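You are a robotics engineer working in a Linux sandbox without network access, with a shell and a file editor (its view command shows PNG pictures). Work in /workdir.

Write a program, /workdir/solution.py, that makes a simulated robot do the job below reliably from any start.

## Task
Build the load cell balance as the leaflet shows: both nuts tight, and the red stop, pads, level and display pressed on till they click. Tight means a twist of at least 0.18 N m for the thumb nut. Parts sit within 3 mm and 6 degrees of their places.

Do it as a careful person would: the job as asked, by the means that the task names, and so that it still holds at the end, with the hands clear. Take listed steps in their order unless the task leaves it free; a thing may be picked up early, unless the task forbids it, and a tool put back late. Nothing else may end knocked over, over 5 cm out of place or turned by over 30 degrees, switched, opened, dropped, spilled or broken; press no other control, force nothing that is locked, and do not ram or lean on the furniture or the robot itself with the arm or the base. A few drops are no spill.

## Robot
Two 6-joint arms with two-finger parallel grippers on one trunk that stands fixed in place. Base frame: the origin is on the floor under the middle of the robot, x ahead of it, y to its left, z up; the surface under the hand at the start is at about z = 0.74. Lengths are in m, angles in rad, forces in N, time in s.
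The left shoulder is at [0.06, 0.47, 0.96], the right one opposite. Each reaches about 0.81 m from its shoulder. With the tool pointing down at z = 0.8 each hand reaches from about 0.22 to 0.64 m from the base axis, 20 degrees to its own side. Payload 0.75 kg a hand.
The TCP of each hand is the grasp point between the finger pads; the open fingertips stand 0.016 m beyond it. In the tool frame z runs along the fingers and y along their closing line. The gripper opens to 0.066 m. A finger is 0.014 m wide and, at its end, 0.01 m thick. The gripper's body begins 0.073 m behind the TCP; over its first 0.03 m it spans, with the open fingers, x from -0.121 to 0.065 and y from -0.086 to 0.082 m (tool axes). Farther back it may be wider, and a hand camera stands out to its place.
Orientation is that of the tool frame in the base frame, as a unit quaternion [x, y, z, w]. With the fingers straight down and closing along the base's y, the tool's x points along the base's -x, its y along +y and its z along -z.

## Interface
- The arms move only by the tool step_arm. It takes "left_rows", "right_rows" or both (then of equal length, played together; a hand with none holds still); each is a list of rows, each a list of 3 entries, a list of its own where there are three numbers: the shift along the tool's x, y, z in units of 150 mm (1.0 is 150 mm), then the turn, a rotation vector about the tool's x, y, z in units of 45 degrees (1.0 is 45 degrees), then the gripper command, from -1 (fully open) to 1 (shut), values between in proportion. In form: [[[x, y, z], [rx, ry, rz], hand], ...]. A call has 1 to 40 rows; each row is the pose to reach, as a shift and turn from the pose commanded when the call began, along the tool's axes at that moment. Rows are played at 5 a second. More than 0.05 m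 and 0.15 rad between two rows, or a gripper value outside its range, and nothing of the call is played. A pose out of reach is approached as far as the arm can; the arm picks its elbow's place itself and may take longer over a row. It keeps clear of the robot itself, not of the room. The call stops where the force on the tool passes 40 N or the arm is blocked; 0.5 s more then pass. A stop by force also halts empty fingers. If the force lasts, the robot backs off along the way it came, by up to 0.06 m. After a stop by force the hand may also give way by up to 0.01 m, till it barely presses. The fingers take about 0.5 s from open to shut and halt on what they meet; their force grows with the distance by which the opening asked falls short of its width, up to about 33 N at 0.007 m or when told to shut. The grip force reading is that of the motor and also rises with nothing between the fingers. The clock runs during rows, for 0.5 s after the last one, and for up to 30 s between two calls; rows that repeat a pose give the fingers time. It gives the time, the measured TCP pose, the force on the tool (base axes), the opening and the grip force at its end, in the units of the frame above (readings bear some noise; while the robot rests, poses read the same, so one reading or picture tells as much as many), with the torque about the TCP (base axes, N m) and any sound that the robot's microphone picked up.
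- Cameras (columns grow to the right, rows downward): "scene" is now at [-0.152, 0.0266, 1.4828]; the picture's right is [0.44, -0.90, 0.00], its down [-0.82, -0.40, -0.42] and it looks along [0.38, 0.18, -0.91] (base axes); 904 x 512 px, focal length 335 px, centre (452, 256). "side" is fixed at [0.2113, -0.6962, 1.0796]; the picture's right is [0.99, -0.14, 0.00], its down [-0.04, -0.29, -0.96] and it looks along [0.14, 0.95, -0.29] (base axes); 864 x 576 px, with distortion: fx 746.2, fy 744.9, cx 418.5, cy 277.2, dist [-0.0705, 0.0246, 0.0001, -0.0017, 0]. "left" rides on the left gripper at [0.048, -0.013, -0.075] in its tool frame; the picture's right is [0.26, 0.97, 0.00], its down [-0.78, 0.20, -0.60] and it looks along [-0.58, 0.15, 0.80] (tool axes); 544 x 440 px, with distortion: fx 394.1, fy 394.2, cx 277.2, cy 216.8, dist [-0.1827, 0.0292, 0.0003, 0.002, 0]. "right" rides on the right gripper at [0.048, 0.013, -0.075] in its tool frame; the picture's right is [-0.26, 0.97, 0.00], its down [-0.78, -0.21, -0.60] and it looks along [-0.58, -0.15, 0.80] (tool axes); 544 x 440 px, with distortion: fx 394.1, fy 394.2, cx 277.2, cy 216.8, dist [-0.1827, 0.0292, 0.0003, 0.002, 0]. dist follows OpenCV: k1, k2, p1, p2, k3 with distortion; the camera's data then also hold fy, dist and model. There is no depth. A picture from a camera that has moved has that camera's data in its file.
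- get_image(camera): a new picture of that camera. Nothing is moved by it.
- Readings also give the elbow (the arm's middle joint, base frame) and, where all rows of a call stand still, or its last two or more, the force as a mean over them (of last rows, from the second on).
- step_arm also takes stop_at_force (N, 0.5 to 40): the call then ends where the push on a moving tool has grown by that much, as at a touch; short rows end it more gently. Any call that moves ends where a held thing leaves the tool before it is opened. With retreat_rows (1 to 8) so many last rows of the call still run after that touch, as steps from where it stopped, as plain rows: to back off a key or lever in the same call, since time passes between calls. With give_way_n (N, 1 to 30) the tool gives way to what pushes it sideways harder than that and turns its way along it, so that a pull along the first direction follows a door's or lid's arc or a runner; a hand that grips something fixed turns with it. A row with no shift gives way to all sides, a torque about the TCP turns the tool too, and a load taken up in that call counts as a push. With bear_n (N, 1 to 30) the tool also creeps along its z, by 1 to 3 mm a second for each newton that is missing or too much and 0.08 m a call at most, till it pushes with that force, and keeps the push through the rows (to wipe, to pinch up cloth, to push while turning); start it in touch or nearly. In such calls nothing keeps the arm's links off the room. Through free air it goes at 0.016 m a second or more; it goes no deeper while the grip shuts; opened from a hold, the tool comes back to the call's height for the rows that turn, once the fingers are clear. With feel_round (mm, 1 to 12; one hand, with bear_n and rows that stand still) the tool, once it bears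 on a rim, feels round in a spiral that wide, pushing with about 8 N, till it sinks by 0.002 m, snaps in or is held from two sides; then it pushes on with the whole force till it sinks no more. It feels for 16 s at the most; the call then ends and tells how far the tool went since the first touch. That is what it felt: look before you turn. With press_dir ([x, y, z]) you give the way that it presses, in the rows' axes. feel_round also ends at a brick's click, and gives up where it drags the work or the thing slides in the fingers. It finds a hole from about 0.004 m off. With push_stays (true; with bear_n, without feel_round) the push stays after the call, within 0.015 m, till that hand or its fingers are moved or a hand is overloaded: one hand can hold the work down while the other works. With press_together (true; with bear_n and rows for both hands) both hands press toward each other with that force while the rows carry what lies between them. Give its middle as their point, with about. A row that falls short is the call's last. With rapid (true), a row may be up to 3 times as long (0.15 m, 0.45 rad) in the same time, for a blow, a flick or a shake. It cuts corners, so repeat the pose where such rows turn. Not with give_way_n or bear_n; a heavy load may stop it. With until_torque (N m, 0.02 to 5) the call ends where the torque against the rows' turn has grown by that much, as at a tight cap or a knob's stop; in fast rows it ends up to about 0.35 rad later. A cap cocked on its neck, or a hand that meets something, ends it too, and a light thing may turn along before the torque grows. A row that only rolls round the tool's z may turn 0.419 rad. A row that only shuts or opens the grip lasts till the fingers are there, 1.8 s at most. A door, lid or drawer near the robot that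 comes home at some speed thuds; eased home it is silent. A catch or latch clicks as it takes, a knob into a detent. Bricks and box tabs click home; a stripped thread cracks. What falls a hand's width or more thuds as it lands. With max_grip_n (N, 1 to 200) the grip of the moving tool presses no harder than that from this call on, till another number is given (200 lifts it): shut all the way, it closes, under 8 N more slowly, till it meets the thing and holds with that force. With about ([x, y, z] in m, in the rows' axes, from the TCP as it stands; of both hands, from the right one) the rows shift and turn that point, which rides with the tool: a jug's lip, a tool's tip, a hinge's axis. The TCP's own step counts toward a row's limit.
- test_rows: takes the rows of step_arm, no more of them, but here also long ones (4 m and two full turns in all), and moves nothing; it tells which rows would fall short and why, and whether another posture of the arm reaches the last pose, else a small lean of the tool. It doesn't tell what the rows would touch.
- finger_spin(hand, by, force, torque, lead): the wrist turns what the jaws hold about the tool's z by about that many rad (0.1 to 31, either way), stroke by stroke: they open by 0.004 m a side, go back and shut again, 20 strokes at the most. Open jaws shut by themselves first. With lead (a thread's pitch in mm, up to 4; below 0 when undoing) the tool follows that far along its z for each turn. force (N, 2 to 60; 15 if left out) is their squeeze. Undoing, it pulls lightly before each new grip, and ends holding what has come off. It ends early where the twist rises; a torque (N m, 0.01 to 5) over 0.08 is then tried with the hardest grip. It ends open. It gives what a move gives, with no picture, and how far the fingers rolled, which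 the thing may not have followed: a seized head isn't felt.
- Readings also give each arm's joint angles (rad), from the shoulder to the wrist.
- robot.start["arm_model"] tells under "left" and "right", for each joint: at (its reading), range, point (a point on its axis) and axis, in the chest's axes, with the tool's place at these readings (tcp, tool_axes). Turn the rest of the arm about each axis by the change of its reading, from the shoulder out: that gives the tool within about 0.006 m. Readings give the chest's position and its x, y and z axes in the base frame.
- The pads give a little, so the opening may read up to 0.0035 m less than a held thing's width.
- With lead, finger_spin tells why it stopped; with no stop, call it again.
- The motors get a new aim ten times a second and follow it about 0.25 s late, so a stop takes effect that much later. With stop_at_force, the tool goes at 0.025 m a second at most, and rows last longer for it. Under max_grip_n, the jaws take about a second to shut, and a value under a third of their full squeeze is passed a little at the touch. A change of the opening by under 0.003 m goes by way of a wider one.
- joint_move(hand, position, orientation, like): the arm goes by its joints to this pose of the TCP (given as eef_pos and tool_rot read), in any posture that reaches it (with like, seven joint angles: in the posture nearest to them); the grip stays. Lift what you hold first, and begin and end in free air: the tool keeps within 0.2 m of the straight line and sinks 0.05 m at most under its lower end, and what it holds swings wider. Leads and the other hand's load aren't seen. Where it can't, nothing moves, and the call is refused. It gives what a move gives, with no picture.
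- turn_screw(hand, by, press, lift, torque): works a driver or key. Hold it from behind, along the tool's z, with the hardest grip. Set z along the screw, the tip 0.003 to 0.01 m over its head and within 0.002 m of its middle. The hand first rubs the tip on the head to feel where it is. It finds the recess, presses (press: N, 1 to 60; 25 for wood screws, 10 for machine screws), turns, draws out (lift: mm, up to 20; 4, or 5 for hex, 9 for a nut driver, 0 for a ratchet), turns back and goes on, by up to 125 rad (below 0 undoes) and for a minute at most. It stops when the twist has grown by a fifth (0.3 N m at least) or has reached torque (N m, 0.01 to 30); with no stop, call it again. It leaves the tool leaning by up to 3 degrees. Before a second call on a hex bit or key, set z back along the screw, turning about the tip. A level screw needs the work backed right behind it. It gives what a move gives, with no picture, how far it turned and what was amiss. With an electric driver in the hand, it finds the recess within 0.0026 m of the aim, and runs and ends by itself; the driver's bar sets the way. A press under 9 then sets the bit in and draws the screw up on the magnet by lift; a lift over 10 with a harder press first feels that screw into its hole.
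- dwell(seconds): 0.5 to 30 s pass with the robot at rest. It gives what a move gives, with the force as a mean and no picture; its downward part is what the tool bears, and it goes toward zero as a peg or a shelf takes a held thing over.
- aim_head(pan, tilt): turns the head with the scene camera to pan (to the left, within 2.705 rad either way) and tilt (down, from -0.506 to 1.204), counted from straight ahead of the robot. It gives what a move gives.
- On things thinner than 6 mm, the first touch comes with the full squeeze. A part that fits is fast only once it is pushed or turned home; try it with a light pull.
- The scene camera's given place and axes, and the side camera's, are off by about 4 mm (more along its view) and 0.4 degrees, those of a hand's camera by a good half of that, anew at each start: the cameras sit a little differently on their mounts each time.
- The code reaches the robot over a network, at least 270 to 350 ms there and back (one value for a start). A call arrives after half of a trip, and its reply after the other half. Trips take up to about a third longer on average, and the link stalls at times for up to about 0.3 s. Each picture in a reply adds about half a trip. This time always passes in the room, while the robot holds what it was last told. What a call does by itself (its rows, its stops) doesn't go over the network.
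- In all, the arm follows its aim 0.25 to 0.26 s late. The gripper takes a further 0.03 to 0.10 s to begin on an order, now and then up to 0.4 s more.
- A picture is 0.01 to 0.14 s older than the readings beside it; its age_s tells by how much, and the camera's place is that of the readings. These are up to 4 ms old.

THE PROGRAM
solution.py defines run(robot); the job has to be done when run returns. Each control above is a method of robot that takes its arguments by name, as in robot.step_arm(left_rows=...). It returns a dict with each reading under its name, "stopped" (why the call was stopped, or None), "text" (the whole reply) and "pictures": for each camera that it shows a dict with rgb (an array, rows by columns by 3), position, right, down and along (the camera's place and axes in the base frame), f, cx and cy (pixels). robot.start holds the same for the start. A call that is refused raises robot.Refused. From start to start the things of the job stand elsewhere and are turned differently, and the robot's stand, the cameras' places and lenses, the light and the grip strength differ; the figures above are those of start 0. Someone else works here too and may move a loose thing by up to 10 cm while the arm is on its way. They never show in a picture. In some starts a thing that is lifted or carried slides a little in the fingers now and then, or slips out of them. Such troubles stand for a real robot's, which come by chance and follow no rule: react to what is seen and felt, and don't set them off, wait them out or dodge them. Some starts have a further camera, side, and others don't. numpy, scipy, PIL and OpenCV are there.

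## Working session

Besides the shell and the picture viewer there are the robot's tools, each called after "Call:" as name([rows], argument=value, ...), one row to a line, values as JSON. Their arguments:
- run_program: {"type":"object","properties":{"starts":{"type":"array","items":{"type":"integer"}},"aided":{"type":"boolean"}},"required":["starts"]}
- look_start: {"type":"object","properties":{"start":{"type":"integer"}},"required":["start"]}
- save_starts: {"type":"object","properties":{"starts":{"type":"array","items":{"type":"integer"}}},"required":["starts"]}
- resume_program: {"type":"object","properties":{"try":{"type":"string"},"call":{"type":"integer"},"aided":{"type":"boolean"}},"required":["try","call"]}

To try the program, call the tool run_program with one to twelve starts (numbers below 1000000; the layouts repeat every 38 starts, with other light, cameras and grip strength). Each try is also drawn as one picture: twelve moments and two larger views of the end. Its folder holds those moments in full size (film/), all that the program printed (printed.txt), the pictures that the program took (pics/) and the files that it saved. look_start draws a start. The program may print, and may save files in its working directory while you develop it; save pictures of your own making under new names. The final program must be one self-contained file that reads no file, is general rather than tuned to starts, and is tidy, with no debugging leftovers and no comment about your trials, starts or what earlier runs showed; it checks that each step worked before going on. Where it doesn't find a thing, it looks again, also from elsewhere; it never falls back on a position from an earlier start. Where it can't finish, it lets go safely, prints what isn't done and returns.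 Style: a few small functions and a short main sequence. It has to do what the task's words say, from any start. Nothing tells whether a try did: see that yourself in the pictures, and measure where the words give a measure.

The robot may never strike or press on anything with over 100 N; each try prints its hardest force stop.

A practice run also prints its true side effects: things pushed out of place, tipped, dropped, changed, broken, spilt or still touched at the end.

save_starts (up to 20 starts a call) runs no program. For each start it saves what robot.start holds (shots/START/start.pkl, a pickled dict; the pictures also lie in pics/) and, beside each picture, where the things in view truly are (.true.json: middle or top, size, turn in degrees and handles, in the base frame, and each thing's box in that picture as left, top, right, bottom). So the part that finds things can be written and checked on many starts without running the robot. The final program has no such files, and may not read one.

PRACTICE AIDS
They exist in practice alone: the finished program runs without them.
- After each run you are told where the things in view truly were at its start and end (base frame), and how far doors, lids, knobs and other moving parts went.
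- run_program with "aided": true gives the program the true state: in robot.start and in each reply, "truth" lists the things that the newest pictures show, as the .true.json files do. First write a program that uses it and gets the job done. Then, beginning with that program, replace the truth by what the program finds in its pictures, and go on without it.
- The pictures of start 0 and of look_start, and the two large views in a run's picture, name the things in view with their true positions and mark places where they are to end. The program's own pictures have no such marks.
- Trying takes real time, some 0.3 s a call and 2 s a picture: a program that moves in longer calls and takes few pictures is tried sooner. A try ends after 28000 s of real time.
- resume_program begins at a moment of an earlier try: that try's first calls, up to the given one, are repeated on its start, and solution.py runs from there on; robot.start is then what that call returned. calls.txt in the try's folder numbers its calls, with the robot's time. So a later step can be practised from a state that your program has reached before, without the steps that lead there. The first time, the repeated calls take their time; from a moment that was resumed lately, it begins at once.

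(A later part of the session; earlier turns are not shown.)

Call:
run_program(starts=[0,1,3,27,30,59,60,48,52,46,51,64], aided=true)

```text
start 0: the program ran to its end; ended at 512 s after 235 calls; force stops 0; side effects: none; picture: runs/019_start0/film.png
truly, at the start (base frame, m): blue spacer middle [0.371, 0.468, 0.746], turned -43.0 degrees; bar load cell middle [0.371, 0.355, 0.765], turned 5.0 degrees; blue spacer middle [0.506, 0.344, 0.746], turned -120.0 degrees; pan carrier middle [0.309, -0.108, 0.748], turned 179.0 degrees; round pan middle [0.525, -0.159, 0.753], turned -180.0 degrees; overload stop middle [0.266, 0.397, 0.746], turned -37.0 degrees; thumb nut middle [0.4, 0.29, 0.747], turned -66.0 degrees; thumb nut middle [0.503, 0.285, 0.747], turned 69.0 degrees; bubble level middle [0.547, 0.193, 0.748], turned -132.0 degrees; display module middle [0.497, 0.113, 0.751], turned 96.0 degrees; pan pad middle [0.253, 0.162, 0.749], turned -105.0 degrees; pan pad middle [0.33, 0.404, 0.749], turned 79.0 degrees; pan pad middle [0.481, -0.068, 0.749], turned -135.0 degrees; pan pad middle [0.52, -0.034, 0.749], turned 103.0 degrees; balance base middle [0.365, 0.13, 0.768], turned -90.0 degrees; yellow tipped slug middle [0.35, -0.31, 0.76], turned 0.0 degrees
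truly, at the end (base frame, m): blue spacer middle [0.384, 0.214, 0.76], turned -89.0 degrees; bar load cell middle [0.386, 0.161, 0.791], turned -89.0 degrees; blue spacer middle [0.506, 0.344, 0.746], turned -120.0 degrees; pan carrier middle [0.309, -0.108, 0.748], turned 179.0 degrees; round pan middle [0.525, -0.159, 0.753], turned -180.0 degrees; overload stop middle [0.386, 0.108, 0.76], turned -66.0 degrees; thumb nut middle [0.308, 0.298, 0.747], turned -80.0 degrees; thumb nut middle [0.384, 0.214, 0.795], turned 54.0 degrees; bubble level middle [0.547, 0.193, 0.748], turned -132.0 degrees; display module middle [0.497, 0.113, 0.751], turned 96.0 degrees; pan pad middle [0.253, 0.162, 0.749], turned -105.0 degrees; pan pad middle [0.33, 0.404, 0.749], turned 79.0 degrees; pan pad middle [0.481, -0.068, 0.749], turned -135.0 degrees; pan pad middle [0.52, -0.034, 0.749], turned 103.0 degrees; check weight body middle [0.385, -0.46, 0.788], turned -90.0 degrees; blue weight case middle [0.3, 0.58, 0.748], turned -84.0 degrees
512 Not done: first nut, second spacer, carrier, second nut, pad 1, pad 2, pad 3, pad 4, level, display, pan

start 1: the program ran to its end; ended at 543 s after 252 calls; force stops 0; side effects: none; picture: runs/019_start1/film.png
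truly, at the start (base frame, m): blue spacer middle [0.504, 0.374, 0.746], turned -100.0 degrees; bar load cell middle [0.331, 0.36, 0.765], turned 104.0 degrees; blue spacer middle [0.309, 0.223, 0.746], turned -128.0 degrees; pan carrier middle [0.34, -0.178, 0.748], turned 178.0 degrees; round pan middle [0.552, -0.241, 0.753], turned 161.0 degrees; overload stop middle [0.557, 0.239, 0.746], turned -142.0 degrees; thumb nut middle [0.466, 0.268, 0.747], turned -66.0 degrees; thumb nut middle [0.404, 0.36, 0.747], turned -106.0 degrees; bubble level middle [0.573, 0.156, 0.748], turned 43.0 degrees; display module middle [0.56, 0.044, 0.751], turned 33.0 degrees; pan pad middle [0.529, 0.144, 0.749], turned 57.0 degrees; pan pad middle [0.557, -0.116, 0.749], turned -34.0 degrees; pan pad middle [0.44, 0.221, 0.749], turned 174.0 degrees; pan pad middle [0.625, 0.182, 0.749], turned 94.0 degrees; balance base middle [0.415, 0.03, 0.768], turned -90.0 degrees; red weight tin middle [0.445, 0.485, 0.748], turned -102.0 degrees
truly, at the end (base frame, m): blue spacer middle [0.504, 0.374, 0.746], turned -100.0 degrees; bar load cell middle [0.438, 0.06, 0.791], turned -90.0 degrees; blue spacer middle [0.437, 0.113, 0.76], turned -90.0 degrees; pan carrier middle [0.34, -0.178, 0.748], turned 178.0 degrees; round pan middle [0.552, -0.241, 0.753], turned 161.0 degrees; overload stop middle [0.437, 0.007, 0.76], turned -142.0 degrees; thumb nut middle [0.466, 0.268, 0.747], turned -66.0 degrees; thumb nut middle [0.437, 0.113, 0.795], turned -164.0 degrees; bubble level middle [0.573, 0.156, 0.748], turned 43.0 degrees; display module middle [0.56, 0.044, 0.751], turned 33.0 degrees; pan pad middle [0.529, 0.144, 0.749], turned 57.0 degrees; pan pad middle [0.557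, -0.116, 0.749], turned -34.0 degrees; pan pad middle [0.44, 0.221, 0.749], turned 174.0 degrees; pan pad middle [0.625, 0.182, 0.749], turned 94.0 degrees; blue weight case middle [0.35, 0.48, 0.748], turned -84.0 degrees; green tipped slug middle [0.355, -0.41, 0.76], turned 0.0 degrees
543 Not done: first nut, second spacer, carrier, second nut, pad 1, pad 2, pad 3, pad 4, level, display, pan

start 3: the program ran to its end; ended at 628 s after 289 calls; force stops 0; side effects: none; picture: runs/019_start3/film.png
truly, at the start (base frame, m): blue spacer middle [0.572, 0.261, 0.746], turned -127.0 degrees; bar load cell middle [0.345, 0.293, 0.765], turned 71.0 degrees; blue spacer middle [0.546, 0.341, 0.746], turned 5.0 degrees; pan carrier middle [0.368, -0.276, 0.748], turned -89.0 degrees; round pan middle [0.527, -0.268, 0.753], turned -73.0 degrees; overload stop middle [0.599, 0.188, 0.746], turned 29.0 degrees; thumb nut middle [0.469, 0.168, 0.747], turned 60.0 degrees; thumb nut middle [0.358, 0.171, 0.747], turned 127.0 degrees; bubble level middle [0.606, 0.116, 0.748], turned -148.0 degrees; display module middle [0.571, -0.051, 0.751], turned 122.0 degrees; pan pad middle [0.476, 0.238, 0.749], turned 12.0 degrees; pan pad middle [0.489, 0.348, 0.749], turned 70.0 degrees; pan pad middle [0.522, 0.171, 0.749], turned -38.0 degrees; pan pad middle [0.297, 0.02, 0.749], turned 72.0 degrees; balance base middle [0.415, -0.02, 0.768], turned -90.0 degrees; blue weight case middle [0.35, 0.43, 0.748], turned -84.0 degrees
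truly, at the end (base frame, m): blue spacer middle [0.436, 0.064, 0.76], turned 91.0 degrees; bar load cell middle [0.436, 0.01, 0.791], turned -89.0 degrees; blue spacer middle [0.546, 0.341, 0.746], turned 5.0 degrees; pan carrier middle [0.368, -0.276, 0.748], turned -89.0 degrees; round pan middle [0.527, -0.268, 0.753], turned -73.0 degrees; overload stop middle [0.436, -0.042, 0.76], turned 43.0 degrees; thumb nut middle [0.469, 0.168, 0.747], turned 60.0 degrees; thumb nut middle [0.435, 0.064, 0.795], turned 94.0 degrees; bubble level middle [0.606, 0.116, 0.748], turned -148.0 degrees; display module middle [0.571, -0.051, 0.751], turned 122.0 degrees; pan pad middle [0.476, 0.238, 0.749], turned 12.0 degrees; pan pad middle [0.489, 0.348, 0.749], turned 70.0 degrees; pan pad middle [0.522, 0.171, 0.749], turned -38.0 degrees; pan pad middle [0.297, 0.02, 0.749], turned 72.0 degrees; green tipped slug middle [0.355, -0.46, 0.76], turned 0.0 degrees; yellow tipped slug middle [0.4, -0.46, 0.76], turned 0.0 degrees
210 load cell: the load cell is not where it seemed to be
319 first nut: the arm was stopped in row 7 (left hand): the held thing left the tool
628 Not done: first nut, second spacer, carrier, second nut, pad 1, pad 2, pad 3, pad 4, level, display, pan

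start 27: the program ran to its end; ended at 748 s after 282 calls; force stops 0; side effects: none; picture: runs/019_start27/film.png
truly, at the start (base frame, m): blue spacer middle [0.317, 0.355, 0.746], turned 127.0 degrees; bar load cell middle [0.379, 0.418, 0.765], turned -90.0 degrees; blue spacer middle [0.624, 0.432, 0.746], turned 82.0 degrees; pan carrier middle [0.395, -0.12, 0.748], turned 82.0 degrees; round pan middle [0.552, -0.081, 0.753], turned 173.0 degrees; overload stop middle [0.524, 0.189, 0.746], turned -47.0 degrees; thumb nut middle [0.308, 0.423, 0.747], turned -102.0 degrees; thumb nut middle [0.562, 0.332, 0.747], turned -170.0 degrees; bubble level middle [0.528, 0.281, 0.748], turned -88.0 degrees; display module middle [0.596, 0.182, 0.751], turned 7.0 degrees; pan pad middle [0.5, 0.02, 0.749], turned 94.0 degrees; pan pad middle [0.48, 0.527, 0.749], turned -114.0 degrees; pan pad middle [0.507, 0.383, 0.749], turned -1.0 degrees; pan pad middle [0.399, -0.007, 0.749], turned 29.0 degrees; balance base middle [0.415, 0.18, 0.768], turned -90.0 degrees; blue weight case middle [0.35, 0.63, 0.748], turned -84.0 degrees
truly, at the end (base frame, m): blue spacer middle [0.437, 0.263, 0.76], turned 90.0 degrees; bar load cell middle [0.438, 0.21, 0.791], turned -90.0 degrees; blue spacer middle [0.624, 0.432, 0.746], turned 82.0 degrees; pan carrier middle [0.395, -0.12, 0.748], turned 82.0 degrees; round pan middle [0.552, -0.081, 0.753], turned 173.0 degrees; overload stop middle [0.437, 0.157, 0.76], turned -92.0 degrees; thumb nut middle [0.437, 0.263, 0.795], turned -142.0 degrees; thumb nut middle [0.562, 0.332, 0.747], turned -170.0 degrees; bubble level middle [0.528, 0.281, 0.748], turned -88.0 degrees; display module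 middle [0.596, 0.182, 0.751], turned 7.0 degrees; pan pad middle [0.5, 0.02, 0.749], turned 94.0 degrees; pan pad middle [0.48, 0.527, 0.749], turned -114.0 degrees; pan pad middle [0.507, 0.383, 0.749], turned -1.0 degrees; pan pad middle [0.399, -0.007, 0.749], turned 29.0 degrees; check weight body middle [0.435, -0.41, 0.788], turned -90.0 degrees; blue weight case middle [0.35, 0.63, 0.748], turned -84.0 degrees
284 load cell: the load cell cannot be brought to its seat
400 load cell: the load cell cannot be brought to its seat
748 Not done: first nut, second spacer, carrier, second nut, pad 1, pad 2, pad 3, pad 4, level, display, pan

start 30: the program ran to its end; ended at 538 s after 252 calls; force stops 0; side effects: none; picture: runs/019_start30/film.png
truly, at the start (base frame, m): blue spacer middle [0.444, 0.458, 0.746], turned -131.0 degrees; bar load cell middle [0.359, 0.358, 0.765], turned 67.0 degrees; blue spacer middle [0.581, 0.419, 0.746], turned 0.0 degrees; pan carrier middle [0.435, -0.224, 0.748], turned 55.0 degrees; round pan middle [0.6, -0.161, 0.753], turned -178.0 degrees; overload stop middle [0.602, 0.084, 0.746], turned 78.0 degrees; thumb nut middle [0.452, 0.344, 0.747], turned 149.0 degrees; thumb nut middle [0.617, 0.254, 0.747], turned 175.0 degrees; bubble level middle [0.668, 0.4, 0.748], turned 32.0 degrees; display module middle [0.53, 0.301, 0.751], turned -11.0 degrees; pan pad middle [0.43, 0.397, 0.749], turned 139.0 degrees; pan pad middle [0.655, 0.174, 0.749], turned -18.0 degrees; pan pad middle [0.592, 0.303, 0.749], turned -19.0 degrees; pan pad middle [0.595, 0.347, 0.749], turned 26.0 degrees; balance base middle [0.465, 0.08, 0.768], turned -90.0 degrees; blue weight case middle [0.4, 0.53, 0.748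], turned -84.0 degrees
truly, at the end (base frame, m): blue spacer middle [0.444, 0.458, 0.746], turned -131.0 degrees; bar load cell middle [0.48, 0.114, 0.791], turned -88.0 degrees; blue spacer middle [0.478, 0.167, 0.76], turned -87.0 degrees; pan carrier middle [0.435, -0.224, 0.748], turned 55.0 degrees; round pan middle [0.6, -0.161, 0.753], turned -178.0 degrees; overload stop middle [0.483, 0.061, 0.76], turned 65.0 degrees; thumb nut middle [0.478, 0.167, 0.795], turned 114.0 degrees; thumb nut middle [0.617, 0.254, 0.747], turned 175.0 degrees; bubble level middle [0.668, 0.4, 0.748], turned 32.0 degrees; display module middle [0.53, 0.301, 0.751], turned -11.0 degrees; pan pad middle [0.43, 0.397, 0.749], turned 139.0 degrees; pan pad middle [0.655, 0.174, 0.749], turned -18.0 degrees; pan pad middle [0.592, 0.303, 0.749], turned -19.0 degrees; pan pad middle [0.595, 0.347, 0.749], turned 26.0 degrees; check weight body middle [0.485, -0.51, 0.788], turned -90.0 degrees; green tipped slug middle [0.405, -0.36, 0.76], turned 0.0 degrees
250 first nut: the thumb nut is not where it seemed to be
538 Not done: first nut, second spacer, carrier, second nut, pad 1, pad 2, pad 3, pad 4, level, display, pan

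start 59: the program ran to its end; ended at 889 s after 428 calls; force stops 0; side effects: none; picture: runs/019_start59/film.png
truly, at the start (base frame, m): blue spacer middle [0.435, 0.249, 0.746], turned 22.0 degrees; bar load cell middle [0.466, 0.343, 0.765], turned 12.0 degrees; blue spacer middle [0.595, 0.234, 0.746], turned -142.0 degrees; pan carrier middle [0.412, -0.304, 0.748], turned 105.0 degrees; round pan middle [0.572, -0.333, 0.753], turned -79.0 degrees; overload stop middle [0.682, 0.167, 0.746], turned 79.0 degrees; thumb nut middle [0.511, 0.241, 0.747], turned 6.0 degrees; thumb nut middle [0.484, 0.157, 0.747], turned -52.0 degrees; bubble level middle [0.546, 0.144, 0.748], turned 126.0 degrees; display module middle [0.63, -0.14, 0.751], turned -6.0 degrees; pan pad middle [0.416, 0.137, 0.749], turned 5.0 degrees; pan pad middle [0.344, 0.072, 0.749], turned -104.0 degrees; pan pad middle [0.438, 0.178, 0.749], turned -135.0 degrees; pan pad middle [0.473, -0.21, 0.749], turned 95.0 degrees; balance base middle [0.465, -0.02, 0.768], turned -90.0 degrees; blue weight case middle [0.4, 0.43, 0.748], turned -84.0 degrees
truly, at the end (base frame, m): blue spacer middle [0.488, 0.063, 0.76], turned -90.0 degrees; bar load cell middle [0.488, 0.009, 0.791], turned -90.0 degrees; blue spacer middle [0.595, 0.234, 0.746], turned -142.0 degrees; pan carrier middle [0.412, -0.304, 0.748], turned 105.0 degrees; round pan middle [0.572, -0.333, 0.753], turned -79.0 degrees; overload stop middle [0.487, -0.043, 0.76], turned 91.0 degrees; thumb nut middle [0.487, 0.063, 0.795], turned -36.0 degrees; thumb nut middle [0.484, 0.157, 0.747], turned -52.0 degrees; bubble level middle [0.546, 0.144, 0.748], turned 126.0 degrees; display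 module middle [0.63, -0.14, 0.751], turned -6.0 degrees; pan pad middle [0.416, 0.137, 0.749], turned 5.0 degrees; pan pad middle [0.344, 0.072, 0.749], turned -104.0 degrees; pan pad middle [0.438, 0.178, 0.749], turned -135.0 degrees; pan pad middle [0.473, -0.21, 0.749], turned 95.0 degrees; green tipped slug middle [0.405, -0.46, 0.76], turned 0.0 degrees; blue weight case middle [0.4, 0.43, 0.748], turned -84.0 degrees
203 red stop: the red stop does not go on
345 red stop: the red stop does not go on
888 Not done: first nut, second spacer, carrier, second nut, pad 1, pad 2, pad 3, pad 4, level, display, pan

start 60: the program ran to its end; ended at 987 s after 250 calls; force stops 0; side effects: none; picture: runs/019_start60/film.png
truly, at the start (base frame, m): blue spacer middle [0.517, 0.329, 0.746], turned 148.0 degrees; bar load cell middle [0.393, 0.259, 0.765], turned -93.0 degrees; blue spacer middle [0.497, 0.235, 0.746], turned 36.0 degrees; pan carrier middle [0.394, -0.307, 0.748], turned -4.0 degrees; round pan middle [0.586, -0.181, 0.753], turned 93.0 degrees; overload stop middle [0.711, 0.365, 0.746], turned 63.0 degrees; thumb nut middle [0.345, 0.12, 0.747], turned 123.0 degrees; thumb nut middle [0.576, 0.28, 0.747], turned -64.0 degrees; bubble level middle [0.695, 0.309, 0.748], turned -101.0 degrees; display module middle [0.619, -0.056, 0.751], turned -52.0 degrees; pan pad middle [0.519, 0.434, 0.749], turned -123.0 degrees; pan pad middle [0.619, 0.291, 0.749], turned -120.0 degrees; pan pad middle [0.592, 0.154, 0.749], turned -29.0 degrees; pan pad middle [0.575, 0.008, 0.749], turned 19.0 degrees; blue weight case middle [0.4, 0.48, 0.748], turned -84.0 degrees; red weight tin middle [0.495, 0.485, 0.748], turned -102.0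 degrees
truly, at the end (base frame, m): blue spacer middle [0.487, 0.113, 0.76], turned 90.0 degrees; bar load cell middle [0.393, 0.259, 0.765], turned -93.0 degrees; blue spacer middle [0.497, 0.235, 0.746], turned 36.0 degrees; pan carrier middle [0.394, -0.307, 0.748], turned -4.0 degrees; round pan middle [0.586, -0.181, 0.753], turned 93.0 degrees; overload stop middle [0.487, 0.007, 0.76], turned 33.0 degrees; thumb nut middle [0.345, 0.12, 0.747], turned 123.0 degrees; thumb nut middle [0.576, 0.28, 0.747], turned -64.0 degrees; bubble level middle [0.695, 0.309, 0.748], turned -101.0 degrees; display module middle [0.619, -0.056, 0.751], turned -52.0 degrees; pan pad middle [0.519, 0.434, 0.749], turned -123.0 degrees; pan pad middle [0.619, 0.291, 0.749], turned -120.0 degrees; pan pad middle [0.592, 0.154, 0.749], turned -29.0 degrees; pan pad middle [0.404, -0.125, 0.749], turned -11.0 degrees; blue weight case middle [0.4, 0.48, 0.748], turned -84.0 degrees; green tipped slug middle [0.405, -0.41, 0.76], turned 0.0 degrees
311 load cell: the load cell cannot be brought to its seat
435 load cell: the load cell cannot be brought to its seat
543 load cell: the load cell cannot be brought to its seat
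651 load cell: the load cell cannot be brought to its seat
757 load cell: the load cell cannot be brought to its seat
866 load cell: the load cell cannot be brought to its seat
975 load cell: the load cell cannot be brought to its seat
987 Not done: load cell, first nut, second spacer, carrier, second nut, pad 1, pad 2, pad 3, pad 4, level, display, pan

start 48: the program ran to its end; ended at 912 s after 412 calls; force stops 0; side effects: none; picture: runs/019_start48/film.png
truly, at the start (base frame, m): blue spacer middle [0.498, 0.142, 0.746], turned -89.0 degrees; bar load cell middle [0.287, 0.21, 0.765], turned -106.0 degrees; blue spacer middle [0.429, 0.184, 0.746], turned 174.0 degrees; pan carrier middle [0.292, -0.321, 0.748], turned 25.0 degrees; round pan middle [0.455, -0.34, 0.753], turned 81.0 degrees; overload stop middle [0.557, -0.004, 0.746], turned 142.0 degrees; thumb nut middle [0.612, 0.282, 0.747], turned 98.0 degrees; thumb nut middle [0.576, 0.14, 0.747], turned -61.0 degrees; bubble level middle [0.418, 0.124, 0.748], turned 62.0 degrees; display module middle [0.559, -0.126, 0.751], turned -105.0 degrees; pan pad middle [0.546, 0.23, 0.749], turned -44.0 degrees; pan pad middle [0.379, 0.245, 0.749], turned 102.0 degrees; pan pad middle [0.563, 0.326, 0.749], turned 133.0 degrees; pan pad middle [0.486, -0.041, 0.749], turned 61.0 degrees; white load cell carton middle [0.485, 0.378, 0.748], turned -94.0 degrees; red weight tin middle [0.395, 0.385, 0.748], turned -102.0 degrees
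truly, at the end (base frame, m): blue spacer middle [0.498, 0.142, 0.746], turned -89.0 degrees; bar load cell middle [0.383, -0.037, 0.791], turned -87.0 degrees; blue spacer middle [0.38, 0.016, 0.76], turned 92.0 degrees; pan carrier middle [0.292, -0.321, 0.748], turned 25.0 degrees; round pan middle [0.455, -0.34, 0.753], turned 81.0 degrees; overload stop middle [0.384, -0.09, 0.76], turned 129.0 degrees; thumb nut middle [0.43, -0.013, 0.761], turned -96.0 degrees; thumb nut middle [0.38, 0.016, 0.795], turned -87.0 degrees; bubble level middle [0.418, 0.124, 0.748], turned 62.0 degrees; display module middle [0.559, -0.126, 0.751], turned -105.0 degrees; pan pad middle [0.546, 0.23, 0.749], turned -44.0 degrees; pan pad middle [0.379, 0.245, 0.749], turned 102.0 degrees; pan pad middle [0.563, 0.326, 0.749], turned 133.0 degrees; pan pad middle [0.486, -0.041, 0.749], turned 61.0 degrees; yellow tipped slug middle [0.35, -0.51, 0.76], turned 0.0 degrees; green tipped slug middle [0.305, -0.51, 0.76], turned 0.0 degrees
truly, parts that move: brown mailer right inner wall turns from 90 (shut) to 0 (open) degrees: 0 at the start, 0 to 0 on the way, 0 at the end; brown mailer right wall top turns from 90 (shut) to 0 (open) degrees: 0 at the start, 0 to 0 on the way, 0 at the end
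491 first nut: the first nut is not to be seen on its seat
513 first nut: the thumb nut is not where it seemed to be
534 first nut: the thumb nut is not where it seemed to be
556 first nut: the thumb nut is not where it seemed to be
912 Not done: first nut, second spacer, carrier, second nut, pad 1, pad 2, pad 3, pad 4, level, display, pan

start 52: the program ran to its end; ended at 1072 s after 372 calls; force stops 0; side effects: none; picture: runs/019_start52/film.png
truly, at the start (base frame, m): blue spacer middle [0.552, 0.23, 0.746], turned -12.0 degrees; bar load cell middle [0.336, 0.262, 0.765], turned -96.0 degrees; blue spacer middle [0.431, 0.251, 0.746], turned -20.0 degrees; pan carrier middle [0.283, -0.237, 0.748], turned -14.0 degrees; round pan middle [0.46, -0.225, 0.753], turned 30.0 degrees; overload stop middle [0.432, 0.181, 0.746], turned 111.0 degrees; thumb nut middle [0.598, 0.129, 0.747], turned -36.0 degrees; thumb nut middle [0.418, 0.41, 0.747], turned -103.0 degrees; bubble level middle [0.499, 0.068, 0.748], turned -98.0 degrees; display module middle [0.536, -0.09, 0.751], turned -178.0 degrees; pan pad middle [0.588, 0.086, 0.749], turned -78.0 degrees; pan pad middle [0.583, -0.007, 0.749], turned -171.0 degrees; pan pad middle [0.275, 0.195, 0.749], turned -62.0 degrees; pan pad middle [0.526, 0.175, 0.749], turned 153.0 degrees; balance base middle [0.365, 0.03, 0.768], turned -90.0 degrees; yellow tipped slug middle [0.35, -0.41, 0.76], turned 0.0 degrees
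truly, at the end (base frame, m): blue spacer middle [0.552, 0.23, 0.746], turned -12.0 degrees; bar load cell middle [0.386, 0.06, 0.791], turned -90.0 degrees; blue spacer middle [0.386, 0.114, 0.76], turned -89.0 degrees; pan carrier middle [0.283, -0.237, 0.748], turned -14.0 degrees; round pan middle [0.46, -0.225, 0.753], turned 30.0 degrees; overload stop middle [0.386, 0.008, 0.76], turned 141.0 degrees; thumb nut middle [0.598, 0.129, 0.747], turned -36.0 degrees; thumb nut middle [0.385, 0.114, 0.795], turned 171.0 degrees; bubble level middle [0.499, 0.068, 0.748], turned -98.0 degrees; display module middle [0.536, -0.09, 0.751], turned -178.0 degrees; pan pad middle [0.588, 0.086, 0.749], turned -78.0 degrees; pan pad middle [0.583, -0.007, 0.749], turned -171.0 degrees; pan pad middle [0.275, 0.195, 0.749], turned -62.0 degrees; pan pad middle [0.526, 0.175, 0.749], turned 153.0 degrees; check weight body middle [0.385, -0.56, 0.788], turned -90.0 degrees; yellow tipped slug middle [0.35, -0.41, 0.76], turned 0.0 degrees
293 load cell: the load cell cannot be brought to its seat
409 load cell: the load cell cannot be brought to its seat
510 load cell: the load cell cannot be brought to its seat
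609 load cell: the load cell cannot be brought to its seat
705 load cell: the load cell cannot be brought to its seat
1072 Not done: first nut, second spacer, carrier, second nut, pad 1, pad 2, pad 3, pad 4, level, display, pan

start 46: the program ran to its end; ended at 893 s after 238 calls; force stops 0; side effects: none; picture: runs/019_start46/film.png
truly, at the start (base frame, m): blue spacer middle [0.398, 0.402, 0.746], turned -83.0 degrees; bar load cell middle [0.285, 0.336, 0.765], turned -86.0 degrees; blue spacer middle [0.243, 0.076, 0.746], turned -99.0 degrees; pan carrier middle [0.304, -0.19, 0.748], turned 22.0 degrees; round pan middle [0.477, -0.187, 0.753], turned 20.0 degrees; overload stop middle [0.353, 0.35, 0.746], turned 40.0 degrees; thumb nut middle [0.472, 0.403, 0.747], turned -129.0 degrees; thumb nut middle [0.503, -0.035, 0.747], turned -97.0 degrees; bubble level middle [0.501, 0.112, 0.748], turned 83.0 degrees; display module middle [0.473, 0.292, 0.751], turned 176.0 degrees; pan pad middle [0.528, 0.052, 0.749], turned 48.0 degrees; pan pad middle [0.489, 0.023, 0.749], turned -121.0 degrees; pan pad middle [0.595, 0.051, 0.749], turned 24.0 degrees; pan pad middle [0.381, 0.286, 0.749], turned -16.0 degrees; balance base middle [0.365, 0.08, 0.768], turned -90.0 degrees; red weight tin middle [0.395, 0.535, 0.748], turned -102.0 degrees
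truly, at the end (base frame, m): blue spacer middle [0.387, 0.162, 0.76], turned -90.0 degrees; bar load cell middle [0.285, 0.336, 0.765], turned -86.0 degrees; blue spacer middle [0.243, 0.076, 0.746], turned -99.0 degrees; pan carrier middle [0.304, -0.19, 0.748], turned 22.0 degrees; round pan middle [0.477, -0.187, 0.753], turned 20.0 degrees; overload stop middle [0.387, 0.057, 0.76], turned 10.0 degrees; thumb nut middle [0.472, 0.403, 0.747], turned -129.0 degrees; thumb nut middle [0.503, -0.035, 0.747], turned -97.0 degrees; bubble level middle [0.501, 0.112, 0.748], turned 83.0 degrees; display module middle [0.473, 0.292, 0.751], turned 176.0 degrees; pan pad middle [0.528, 0.052, 0.749], turned 48.0 degrees; pan pad middle [0.489, 0.023, 0.749], turned -121.0 degrees; pan pad middle [0.595, 0.051, 0.749], turned 24.0 degrees; pan pad middle [0.381, 0.286, 0.749], turned -16.0 degrees; check weight body middle [0.385, -0.51, 0.788], turned -90.0 degrees; blue weight case middle [0.3, 0.53, 0.748], turned -84.0 degrees
289 load cell: the load cell cannot be brought to its seat
400 load cell: the load cell cannot be brought to its seat
498 load cell: the load cell cannot be brought to its seat
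594 load cell: the load cell cannot be brought to its seat
690 load cell: the load cell cannot be brought to its seat
785 load cell: the load cell cannot be brought to its seat
882 load cell: the load cell cannot be brought to its seat
893 Not done: load cell, first nut, second spacer, carrier, second nut, pad 1, pad 2, pad 3, pad 4, level, display, pan

start 51: the program ran to its end; ended at 542 s after 242 calls; force stops 0; side effects: none; picture: runs/019_start51/film.png
truly, at the start (base frame, m): blue spacer middle [0.43, 0.493, 0.746], turned 166.0 degrees; bar load cell middle [0.352, 0.399, 0.765], turned 85.0 degrees; blue spacer middle [0.559, 0.306, 0.746], turned 106.0 degrees; pan carrier middle [0.351, -0.174, 0.748], turned 149.0 degrees; round pan middle [0.544, -0.093, 0.753], turned 19.0 degrees; overload stop middle [0.529, 0.073, 0.746], turned -57.0 degrees; thumb nut middle [0.573, 0.412, 0.747], turned 84.0 degrees; thumb nut middle [0.514, 0.433, 0.747], turned -115.0 degrees; bubble level middle [0.518, 0.366, 0.748], turned -167.0 degrees; display module middle [0.443, 0.34, 0.751], turned -108.0 degrees; pan pad middle [0.608, 0.136, 0.749], turned -133.0 degrees; pan pad middle [0.572, 0.122, 0.749], turned -47.0 degrees; pan pad middle [0.547, 0.233, 0.749], turned -89.0 degrees; pan pad middle [0.302, 0.249, 0.749], turned -70.0 degrees; check weight body middle [0.435, -0.46, 0.788], turned -90.0 degrees; yellow tipped slug middle [0.4, -0.31, 0.76], turned 0.0 degrees
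truly, at the end (base frame, m): blue spacer middle [0.437, 0.213, 0.76], turned 90.0 degrees; bar load cell middle [0.437, 0.16, 0.791], turned -90.0 degrees; blue spacer middle [0.559, 0.306, 0.746], turned 106.0 degrees; pan carrier middle [0.351, -0.174, 0.748], turned 149.0 degrees; round pan middle [0.544, -0.093, 0.753], turned 19.0 degrees; overload stop middle [0.437, 0.107, 0.76], turned -72.0 degrees; thumb nut middle [0.573, 0.412, 0.747], turned 84.0 degrees; thumb nut middle [0.437, 0.213, 0.795], turned -171.0 degrees; bubble level middle [0.518, 0.366, 0.748], turned -167.0 degrees; display module middle [0.443, 0.34, 0.751], turned -108.0 degrees; pan pad middle [0.608, 0.136, 0.749], turned -133.0 degrees; pan pad middle [0.572, 0.122, 0.749], turned -47.0 degrees; pan pad middle [0.547, 0.233, 0.749], turned -89.0 degrees; pan pad middle [0.302, 0.249, 0.749], turned -70.0 degrees; check weight body middle [0.435, -0.46, 0.788], turned -90.0 degrees; blue weight case middle [0.35, 0.58, 0.748], turned -84.0 degrees
542 Not done: first nut, second spacer, carrier, second nut, pad 1, pad 2, pad 3, pad 4, level, display, pan

start 64: the program ran to its end; ended at 830 s after 391 calls; force stops 0; side effects: none; picture: runs/019_start64/film.png
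truly, at the start (base frame, m): blue spacer middle [0.583, 0.195, 0.746], turned -151.0 degrees; bar load cell middle [0.457, 0.202, 0.765], turned -10.0 degrees; blue spacer middle [0.648, 0.354, 0.746], turned 142.0 degrees; pan carrier middle [0.401, -0.29, 0.748], turned 43.0 degrees; round pan middle [0.568, -0.293, 0.753], turned -95.0 degrees; overload stop middle [0.492, 0.368, 0.746], turned 21.0 degrees; thumb nut middle [0.651, 0.267, 0.747], turned -149.0 degrees; thumb nut middle [0.667, -0.125, 0.747], turned 174.0 degrees; bubble level middle [0.39, 0.264, 0.748], turned -113.0 degrees; display module middle [0.553, -0.157, 0.751], turned -18.0 degrees; pan pad middle [0.672, 0.172, 0.749], turned -59.0 degrees; pan pad middle [0.537, 0.304, 0.749], turned -36.0 degrees; pan pad middle [0.58, 0.131, 0.749], turned -88.0 degrees; pan pad middle [0.349, -0.065, 0.749], turned -103.0 degrees; balance base middle [0.465, 0.03, 0.768], turned -90.0 degrees; green tipped slug middle [0.405, -0.41, 0.76], turned 0.0 degrees
truly, at the end (base frame, m): blue spacer middle [0.583, 0.195, 0.746], turned -151.0 degrees; bar load cell middle [0.487, 0.06, 0.791], turned -90.0 degrees; blue spacer middle [0.486, 0.114, 0.76], turned 91.0 degrees; pan carrier middle [0.401, -0.29, 0.748], turned 43.0 degrees; round pan middle [0.568, -0.293, 0.753], turned -95.0 degrees; overload stop middle [0.487, 0.008, 0.76], turned -24.0 degrees; thumb nut middle [0.486, 0.114, 0.795], turned 148.0 degrees; thumb nut middle [0.667, -0.125, 0.747], turned 174.0 degrees; bubble level middle [0.39, 0.264, 0.748], turned -113.0 degrees; display module middle [0.553, -0.157, 0.751], turned -18.0 degrees; pan pad middle [0.672, 0.172, 0.749], turned -59.0 degrees; pan pad middle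 [0.537, 0.304, 0.749], turned -36.0 degrees; pan pad middle [0.58, 0.131, 0.749], turned -88.0 degrees; pan pad middle [0.349, -0.065, 0.749], turned -103.0 degrees; blue weight case middle [0.4, 0.48, 0.748], turned -84.0 degrees; green tipped slug middle [0.405, -0.41, 0.76], turned 0.0 degrees
306 load cell: the load cell does not go on
427 load cell: the load cell is not to be seen in the fingers
830 Not done: first nut, second spacer, carrier, second nut, pad 1, pad 2, pad 3, pad 4, level, display, pan
```

```bash
cd /workdir; grep -H '!!' runs/019_*/log.txt | grep -v 'Not done' | cut -c1-170; for s in 0 27; do awk '/kept load cell/{f=1} f' runs/019_start$s/log.txt | grep -v '\[[0-9]*\] ' | cut -c1-150; done
```

```text
runs/019_start27/log.txt:!! load cell: the load cell cannot be brought to its seat
runs/019_start27/log.txt:!! load cell: the load cell cannot be brought to its seat
runs/019_start3/log.txt:!! load cell: the load cell is not where it seemed to be
runs/019_start3/log.txt:!! first nut: the arm was stopped in row 7 (left hand): the held thing left the tool
runs/019_start30/log.txt:!! first nut: the thumb nut is not where it seemed to be
runs/019_start46/log.txt:!! load cell: the load cell cannot be brought to its seat
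runs/019_start46/log.txt:!! load cell: the load cell cannot be brought to its seat
runs/019_start46/log.txt:!! load cell: the load cell cannot be brought to its seat
runs/019_start46/log.txt:!! load cell: the load cell cannot be brought to its seat
runs/019_start46/log.txt:!! load cell: the load cell cannot be brought to its seat
runs/019_start46/log.txt:!! load cell: the load cell cannot be brought to its seat
runs/019_start46/log.txt:!! load cell: the load cell cannot be brought to its seat
runs/019_start48/log.txt:!! first nut: the first nut is not to be seen on its seat
runs/019_start48/log.txt:!! first nut: the thumb nut is not where it seemed to be
runs/019_start48/log.txt:!! first nut: the thumb nut is not where it seemed to be
runs/019_start48/log.txt:!! first nut: the thumb nut is not where it seemed to be
runs/019_start52/log.txt:!! load cell: the load cell cannot be brought to its seat
runs/019_start52/log.txt:!! load cell: the load cell cannot be brought to its seat
runs/019_start52/log.txt:!! load cell: the load cell cannot be brought to its seat
runs/019_start52/log.txt:!! load cell: the load cell cannot be brought to its seat
runs/019_start52/log.txt:!! load cell: the load cell cannot be brought to its seat
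runs/019_start59/log.txt:!! red stop: the red stop does not go on
runs/019_start59/log.txt:!! red stop: the red stop does not go on
runs/019_start60/log.txt:!! load cell: the load cell cannot be brought to its seat
runs/019_start60/log.txt:!! load cell: the load cell cannot be brought to its seat
runs/019_start60/log.txt:!! load cell: the load cell cannot be brought to its seat
runs/019_start60/log.txt:!! load cell: the load cell cannot be brought to its seat
runs/019_start60/log.txt:!! load cell: the load cell cannot be brought to its seat
runs/019_start60/log.txt:!! load cell: the load cell cannot be brought to its seat
runs/019_start60/log.txt:!! load cell: the load cell cannot be brought to its seat
runs/019_start64/log.txt:!! load cell: the load cell does not go on
runs/019_start64/log.txt:!! load cell: the load cell is not to be seen in the fingers
kept load cell t=258.3 cpu 41
  first nut thumb nut left 0 0 [504. 277.]
  grip 24.7 26 [ 0.13 -0.22 -0.79]
  lined [ 0.21 -0.67  0.14] 1.57
  lined [0.03 0.05 0.32] 1.57
  lower 3.0 [0.97 0.57 4.88] [3.5, -0.6, 13.2] False
  lower 1.0 [1.05 0.53 4.73] [2.1, 0.5, 17.1] False
  screw 0.0 -0.13 2.6 [-0.64  0.67  1.57 -0.03  0.96 -0.13]
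  regrip [ 0.34 -0.46  1.27] [385.58 206.65 792.43] 24.6 (387.0 213.0 801.0 -3.0) (365.0 130.0 768.0 -90.0)
  stroke 2.46 [-0.2  -0.38 -0.41] [-0.01, 0.21, 0.05] 24.6 []
  regrip [-0.32  0.65 -0.51] [385.74 206.55 791.71] 24.5 (387.0 213.0 800.0 60.0) (365.0 130.0 768.0 -90.0)
  stroke 2.47 [-1.9  -1.18 -0.39] [-0.18, -0.29, 0.1] 24.5 []
  regrip [ 0.35 -0.19  0.71] [384.37 206.97 791.04] 24.5 (386.0 213.0 799.0 124.0) (364.0 130.0 768.0 -90.0)
  stroke 2.46 [-0.22 -0.62 -0.78] [-0.2, -0.29, 0.08] 24.5 []
  regrip [0.   0.33 1.7 ] [384.18 206.97 790.03] 24.8 (385.0 214.0 798.0 -172.0) (364.0 130.0 768.0 -90.0)
  stroke 2.47 [-0.98 -0.71 -0.87] [-0.33, -0.13, 0.1] 24.8 []
  regrip [ 0.19 -0.09  0.18] [383.51 207.26 789.55] 24.5 (385.0 214.0 797.0 -109.0) (364.0 131.0 768.0 -89.0)
  stroke 2.46 [-0.5  -0.49 -0.71] [-0.22, -0.04, 0.12] 24.5 []
  regrip [ 0.61 -0.76  1.56] [383.38 207.31 788.41] 24.7 (385.0 214.0 797.0 -47.0) (364.0 131.0 768.0 -89.0)
  stroke 2.46 [ 0.21  0.33 -1.02] [0.27, 0.2, 0.09] 24.7 []
  regrip [ 0.32 -0.03  0.7 ] [383.25 207.32 787.62] 24.7 (384.0 214.0 796.0 16.0) (364.0 131.0 768.0 -89.0)
  stroke 2.46 [-0.3  -0.57 -0.71] [0.15, 0.33, 0.18] 24.7 []
  regrip [ 0.16 -0.33  1.12] [383.4  207.21 786.9 ] 24.3 (384.0 214.0 795.0 80.0) (364.0 131.0 768.0 -89.0)
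   stopped: stopped in row 3 (left hand): the torque grew by the amount asked; the commanded pose is n
  stroke -2.47 [0.11 0.31 0.3 ] [-0.06, 0.18, 0.11] 24.2 [0.11]
  regrip [0.2  0.2  1.68] [383.88 206.71 787.34] 24.4 (384.0 214.0 795.0 68.0) (363.0 131.0 768.0 -89.0)
  effort [0.32 0.2  0.3 ] [-0.07, -0.14, 0.39] [-0.29 -0.18  0.16] 24.3
  stroke 0.14 [-0.29 -0.18  0.16] [-0.07, -0.14, 0.39] 24.3 [0.11, np.float64(0.31873365446263374)]
  regrip [ 0.2  0.1 -0.1] [383.99 206.94 787.13] 24.9 (384.0 214.0 795.0 57.0) (363.0 131.0 768.0 -89.0)
  effort [0.19 0.23 0.24] [-0.04, -0.16, 0.29] [-0.39 -0.26  0.27] 24.4
  stroke 0.15 [-0.39 -0.26  0.27] [-0.04, -0.16, 0.29] 24.4 [0.11, np.float64(0.31873365446263374), np.float64(0.2390917159859668)]
  regrip [ 0.26 -0.38  0.65] [384.03 207.22 787.09] 24.6 (384.0 214.0 795.0 56.0) (363.0 131.0 768.0 -89.0)
  effort [0.18 0.21 0.21] [0.13, 0.09, 0.28] [ 0.11 -0.25 -0.14] 24.5
  screwed [386.31 205.28 786.84] (384.0 214.0 795.0 54.0) (363.0 131.0 768.0 -89.0) (386.0 161.0 791.0 -89.0)
kept first nut t=501.9 cpu 50
!! Not done: first nut, second spacer, carrier, second nut, pad 1, pad 2, pad 3, pad 4, level, display, pan
kept load cell t=477.1 cpu 97
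  first nut thumb nut left 0 0 [300. 421.]
  grip 24.7 26 [ 0.77  0.44 -0.06]
  lined [ 1.14 -0.18  1.09] 1.56
  lined [-1.38 -0.74 -0.27] 1.57
  lower 3.0 [ 1.63 -0.72  4.99] [2.6, -1.8, 12.5] False
  lower 1.0 [ 1.63 -0.72  4.99] [-5.2, 3.1, 10.1] False
  screw 0.0 0.02 2.6 [-0.51  0.67  1.56 -0.01  0.88  0.02]
  regrip [-0.17 -0.8  -0.07] [426.48 265.19 792.67] 24.5 (437.0 263.0 801.0 158.0) (415.0 180.0 768.0 -90.0)
  stroke 2.62 [-0.02  0.59 -0.61] [0.18, 0.2, 0.02] 24.5 []
  regrip [ 0.02 -0.45 -0.27] [426.38 264.82 792.46] 24.6 (437.0 263.0 800.0 -139.0) (415.0 180.0 768.0 -90.0)
  stroke 2.61 [ 0.    0.61 -0.6 ] [0.01, 0.04, 0.09] 24.6 []
  regrip [-0.15 -0.21  0.08] [426.45 264.8  791.6 ] 24.7 (437.0 263.0 799.0 -76.0) (415.0 180.0 768.0 -90.0)
  stroke 2.61 [ 0.1   0.2  -0.59] [0.05, 0.24, 0.06] 24.6 []
  regrip [-0.54 -0.29  0.26] [426.76 264.89 790.74] 24.7 (437.0 263.0 798.0 -12.0) (415.0 180.0 768.0 -90.0)
  stroke 2.62 [-0.12  0.48 -0.51] [0.09, 0.23, 0.01] 24.7 []
  regrip [-0.22  0.15 -0.84] [426.35 264.56 790.05] 25.0 (437.0 263.0 797.0 52.0) (415.0 180.0 768.0 -90.0)
  stroke 2.61 [ 0.09  0.1  -0.61] [0.1, 0.06, 0.0] 25.0 []
  regrip [-0.64  0.27  0.11] [426.47 264.64 789.22] 24.5 (437.0 263.0 797.0 114.0) (415.0 180.0 768.0 -90.0)
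  stroke 2.61 [-0.   -0.2  -0.61] [0.08, 0.27, 0.09] 24.5 []
  regrip [-0.34 -0.11  0.98] [426.38 264.73 788.25] 25.0 (437.0 263.0 796.0 177.0) (415.0 180.0 768.0 -90.0)
  stroke 2.61 [-0.01  0.19 -0.61] [0.22, 0.09, 0.09] 25.0 []
  regrip [-0.43  0.86 -0.27] [426.23 264.73 787.4 ] 24.8 (437.0 263.0 795.0 -121.0) (415.0 180.0 768.0 -90.0)
   stopped: stopped in row 4 (left hand): the torque grew by the amount asked; the commanded pose is n
  stroke -1.87 [ 0.39  0.68 -0.19] [-0.07, 0.12, -0.02] 24.5 [0.11]
  regrip [0.04 0.32 0.49] [426.07 264.77 787.64] 24.5 (437.0 263.0 795.0 -139.0) (415.0 180.0 768.0 -90.0)
  effort [0.15 0.13 0.19] [0.12, -0.08, 0.2] [ 0.09 -0.41  0.18] 24.5
  stroke 0.3 [ 0.09 -0.41  0.18] [0.12, -0.08, 0.2] 24.5 [0.11, np.float64(0.18862860674369153)]
  regrip [ 0.74 -0.07  0.83] [425.87 264.88 787.57] 24.5 (437.0 263.0 795.0 -140.0) (415.0 180.0 768.0 -90.0)
  effort [0.24 0.17 0.17] [-0.03, -0.36, 0.21] [-1.01  0.48  0.13] 24.6
  stroke 0.3 [-1.01  0.48  0.13] [-0.03, -0.36, 0.21] 24.6 [0.11, np.float64(0.18862860674369153), np.float64(0.23628408561339423)]
  regrip [0.76 0.04 0.87] [425.96 264.76 787.74] 24.6 (437.0 263.0 795.0 -141.0) (415.0 180.0 768.0 -90.0)
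  effort [0.33 0.03 0.27] [0.04, 0.27, 0.34] [-0.31 -0.31  0.2 ] 24.5
  screwed [424.36 264.11 788.24] (437.0 263.0 795.0 -142.0) (415.0 180.0 768.0 -90.0) (438.0 210.0 791.0 -90.0)
kept first nut t=739.1 cpu 105
!! Not done: first nut, second spacer, carrier, second nut, pad 1, pad 2, pad 3, pad 4, level, display, pan
```

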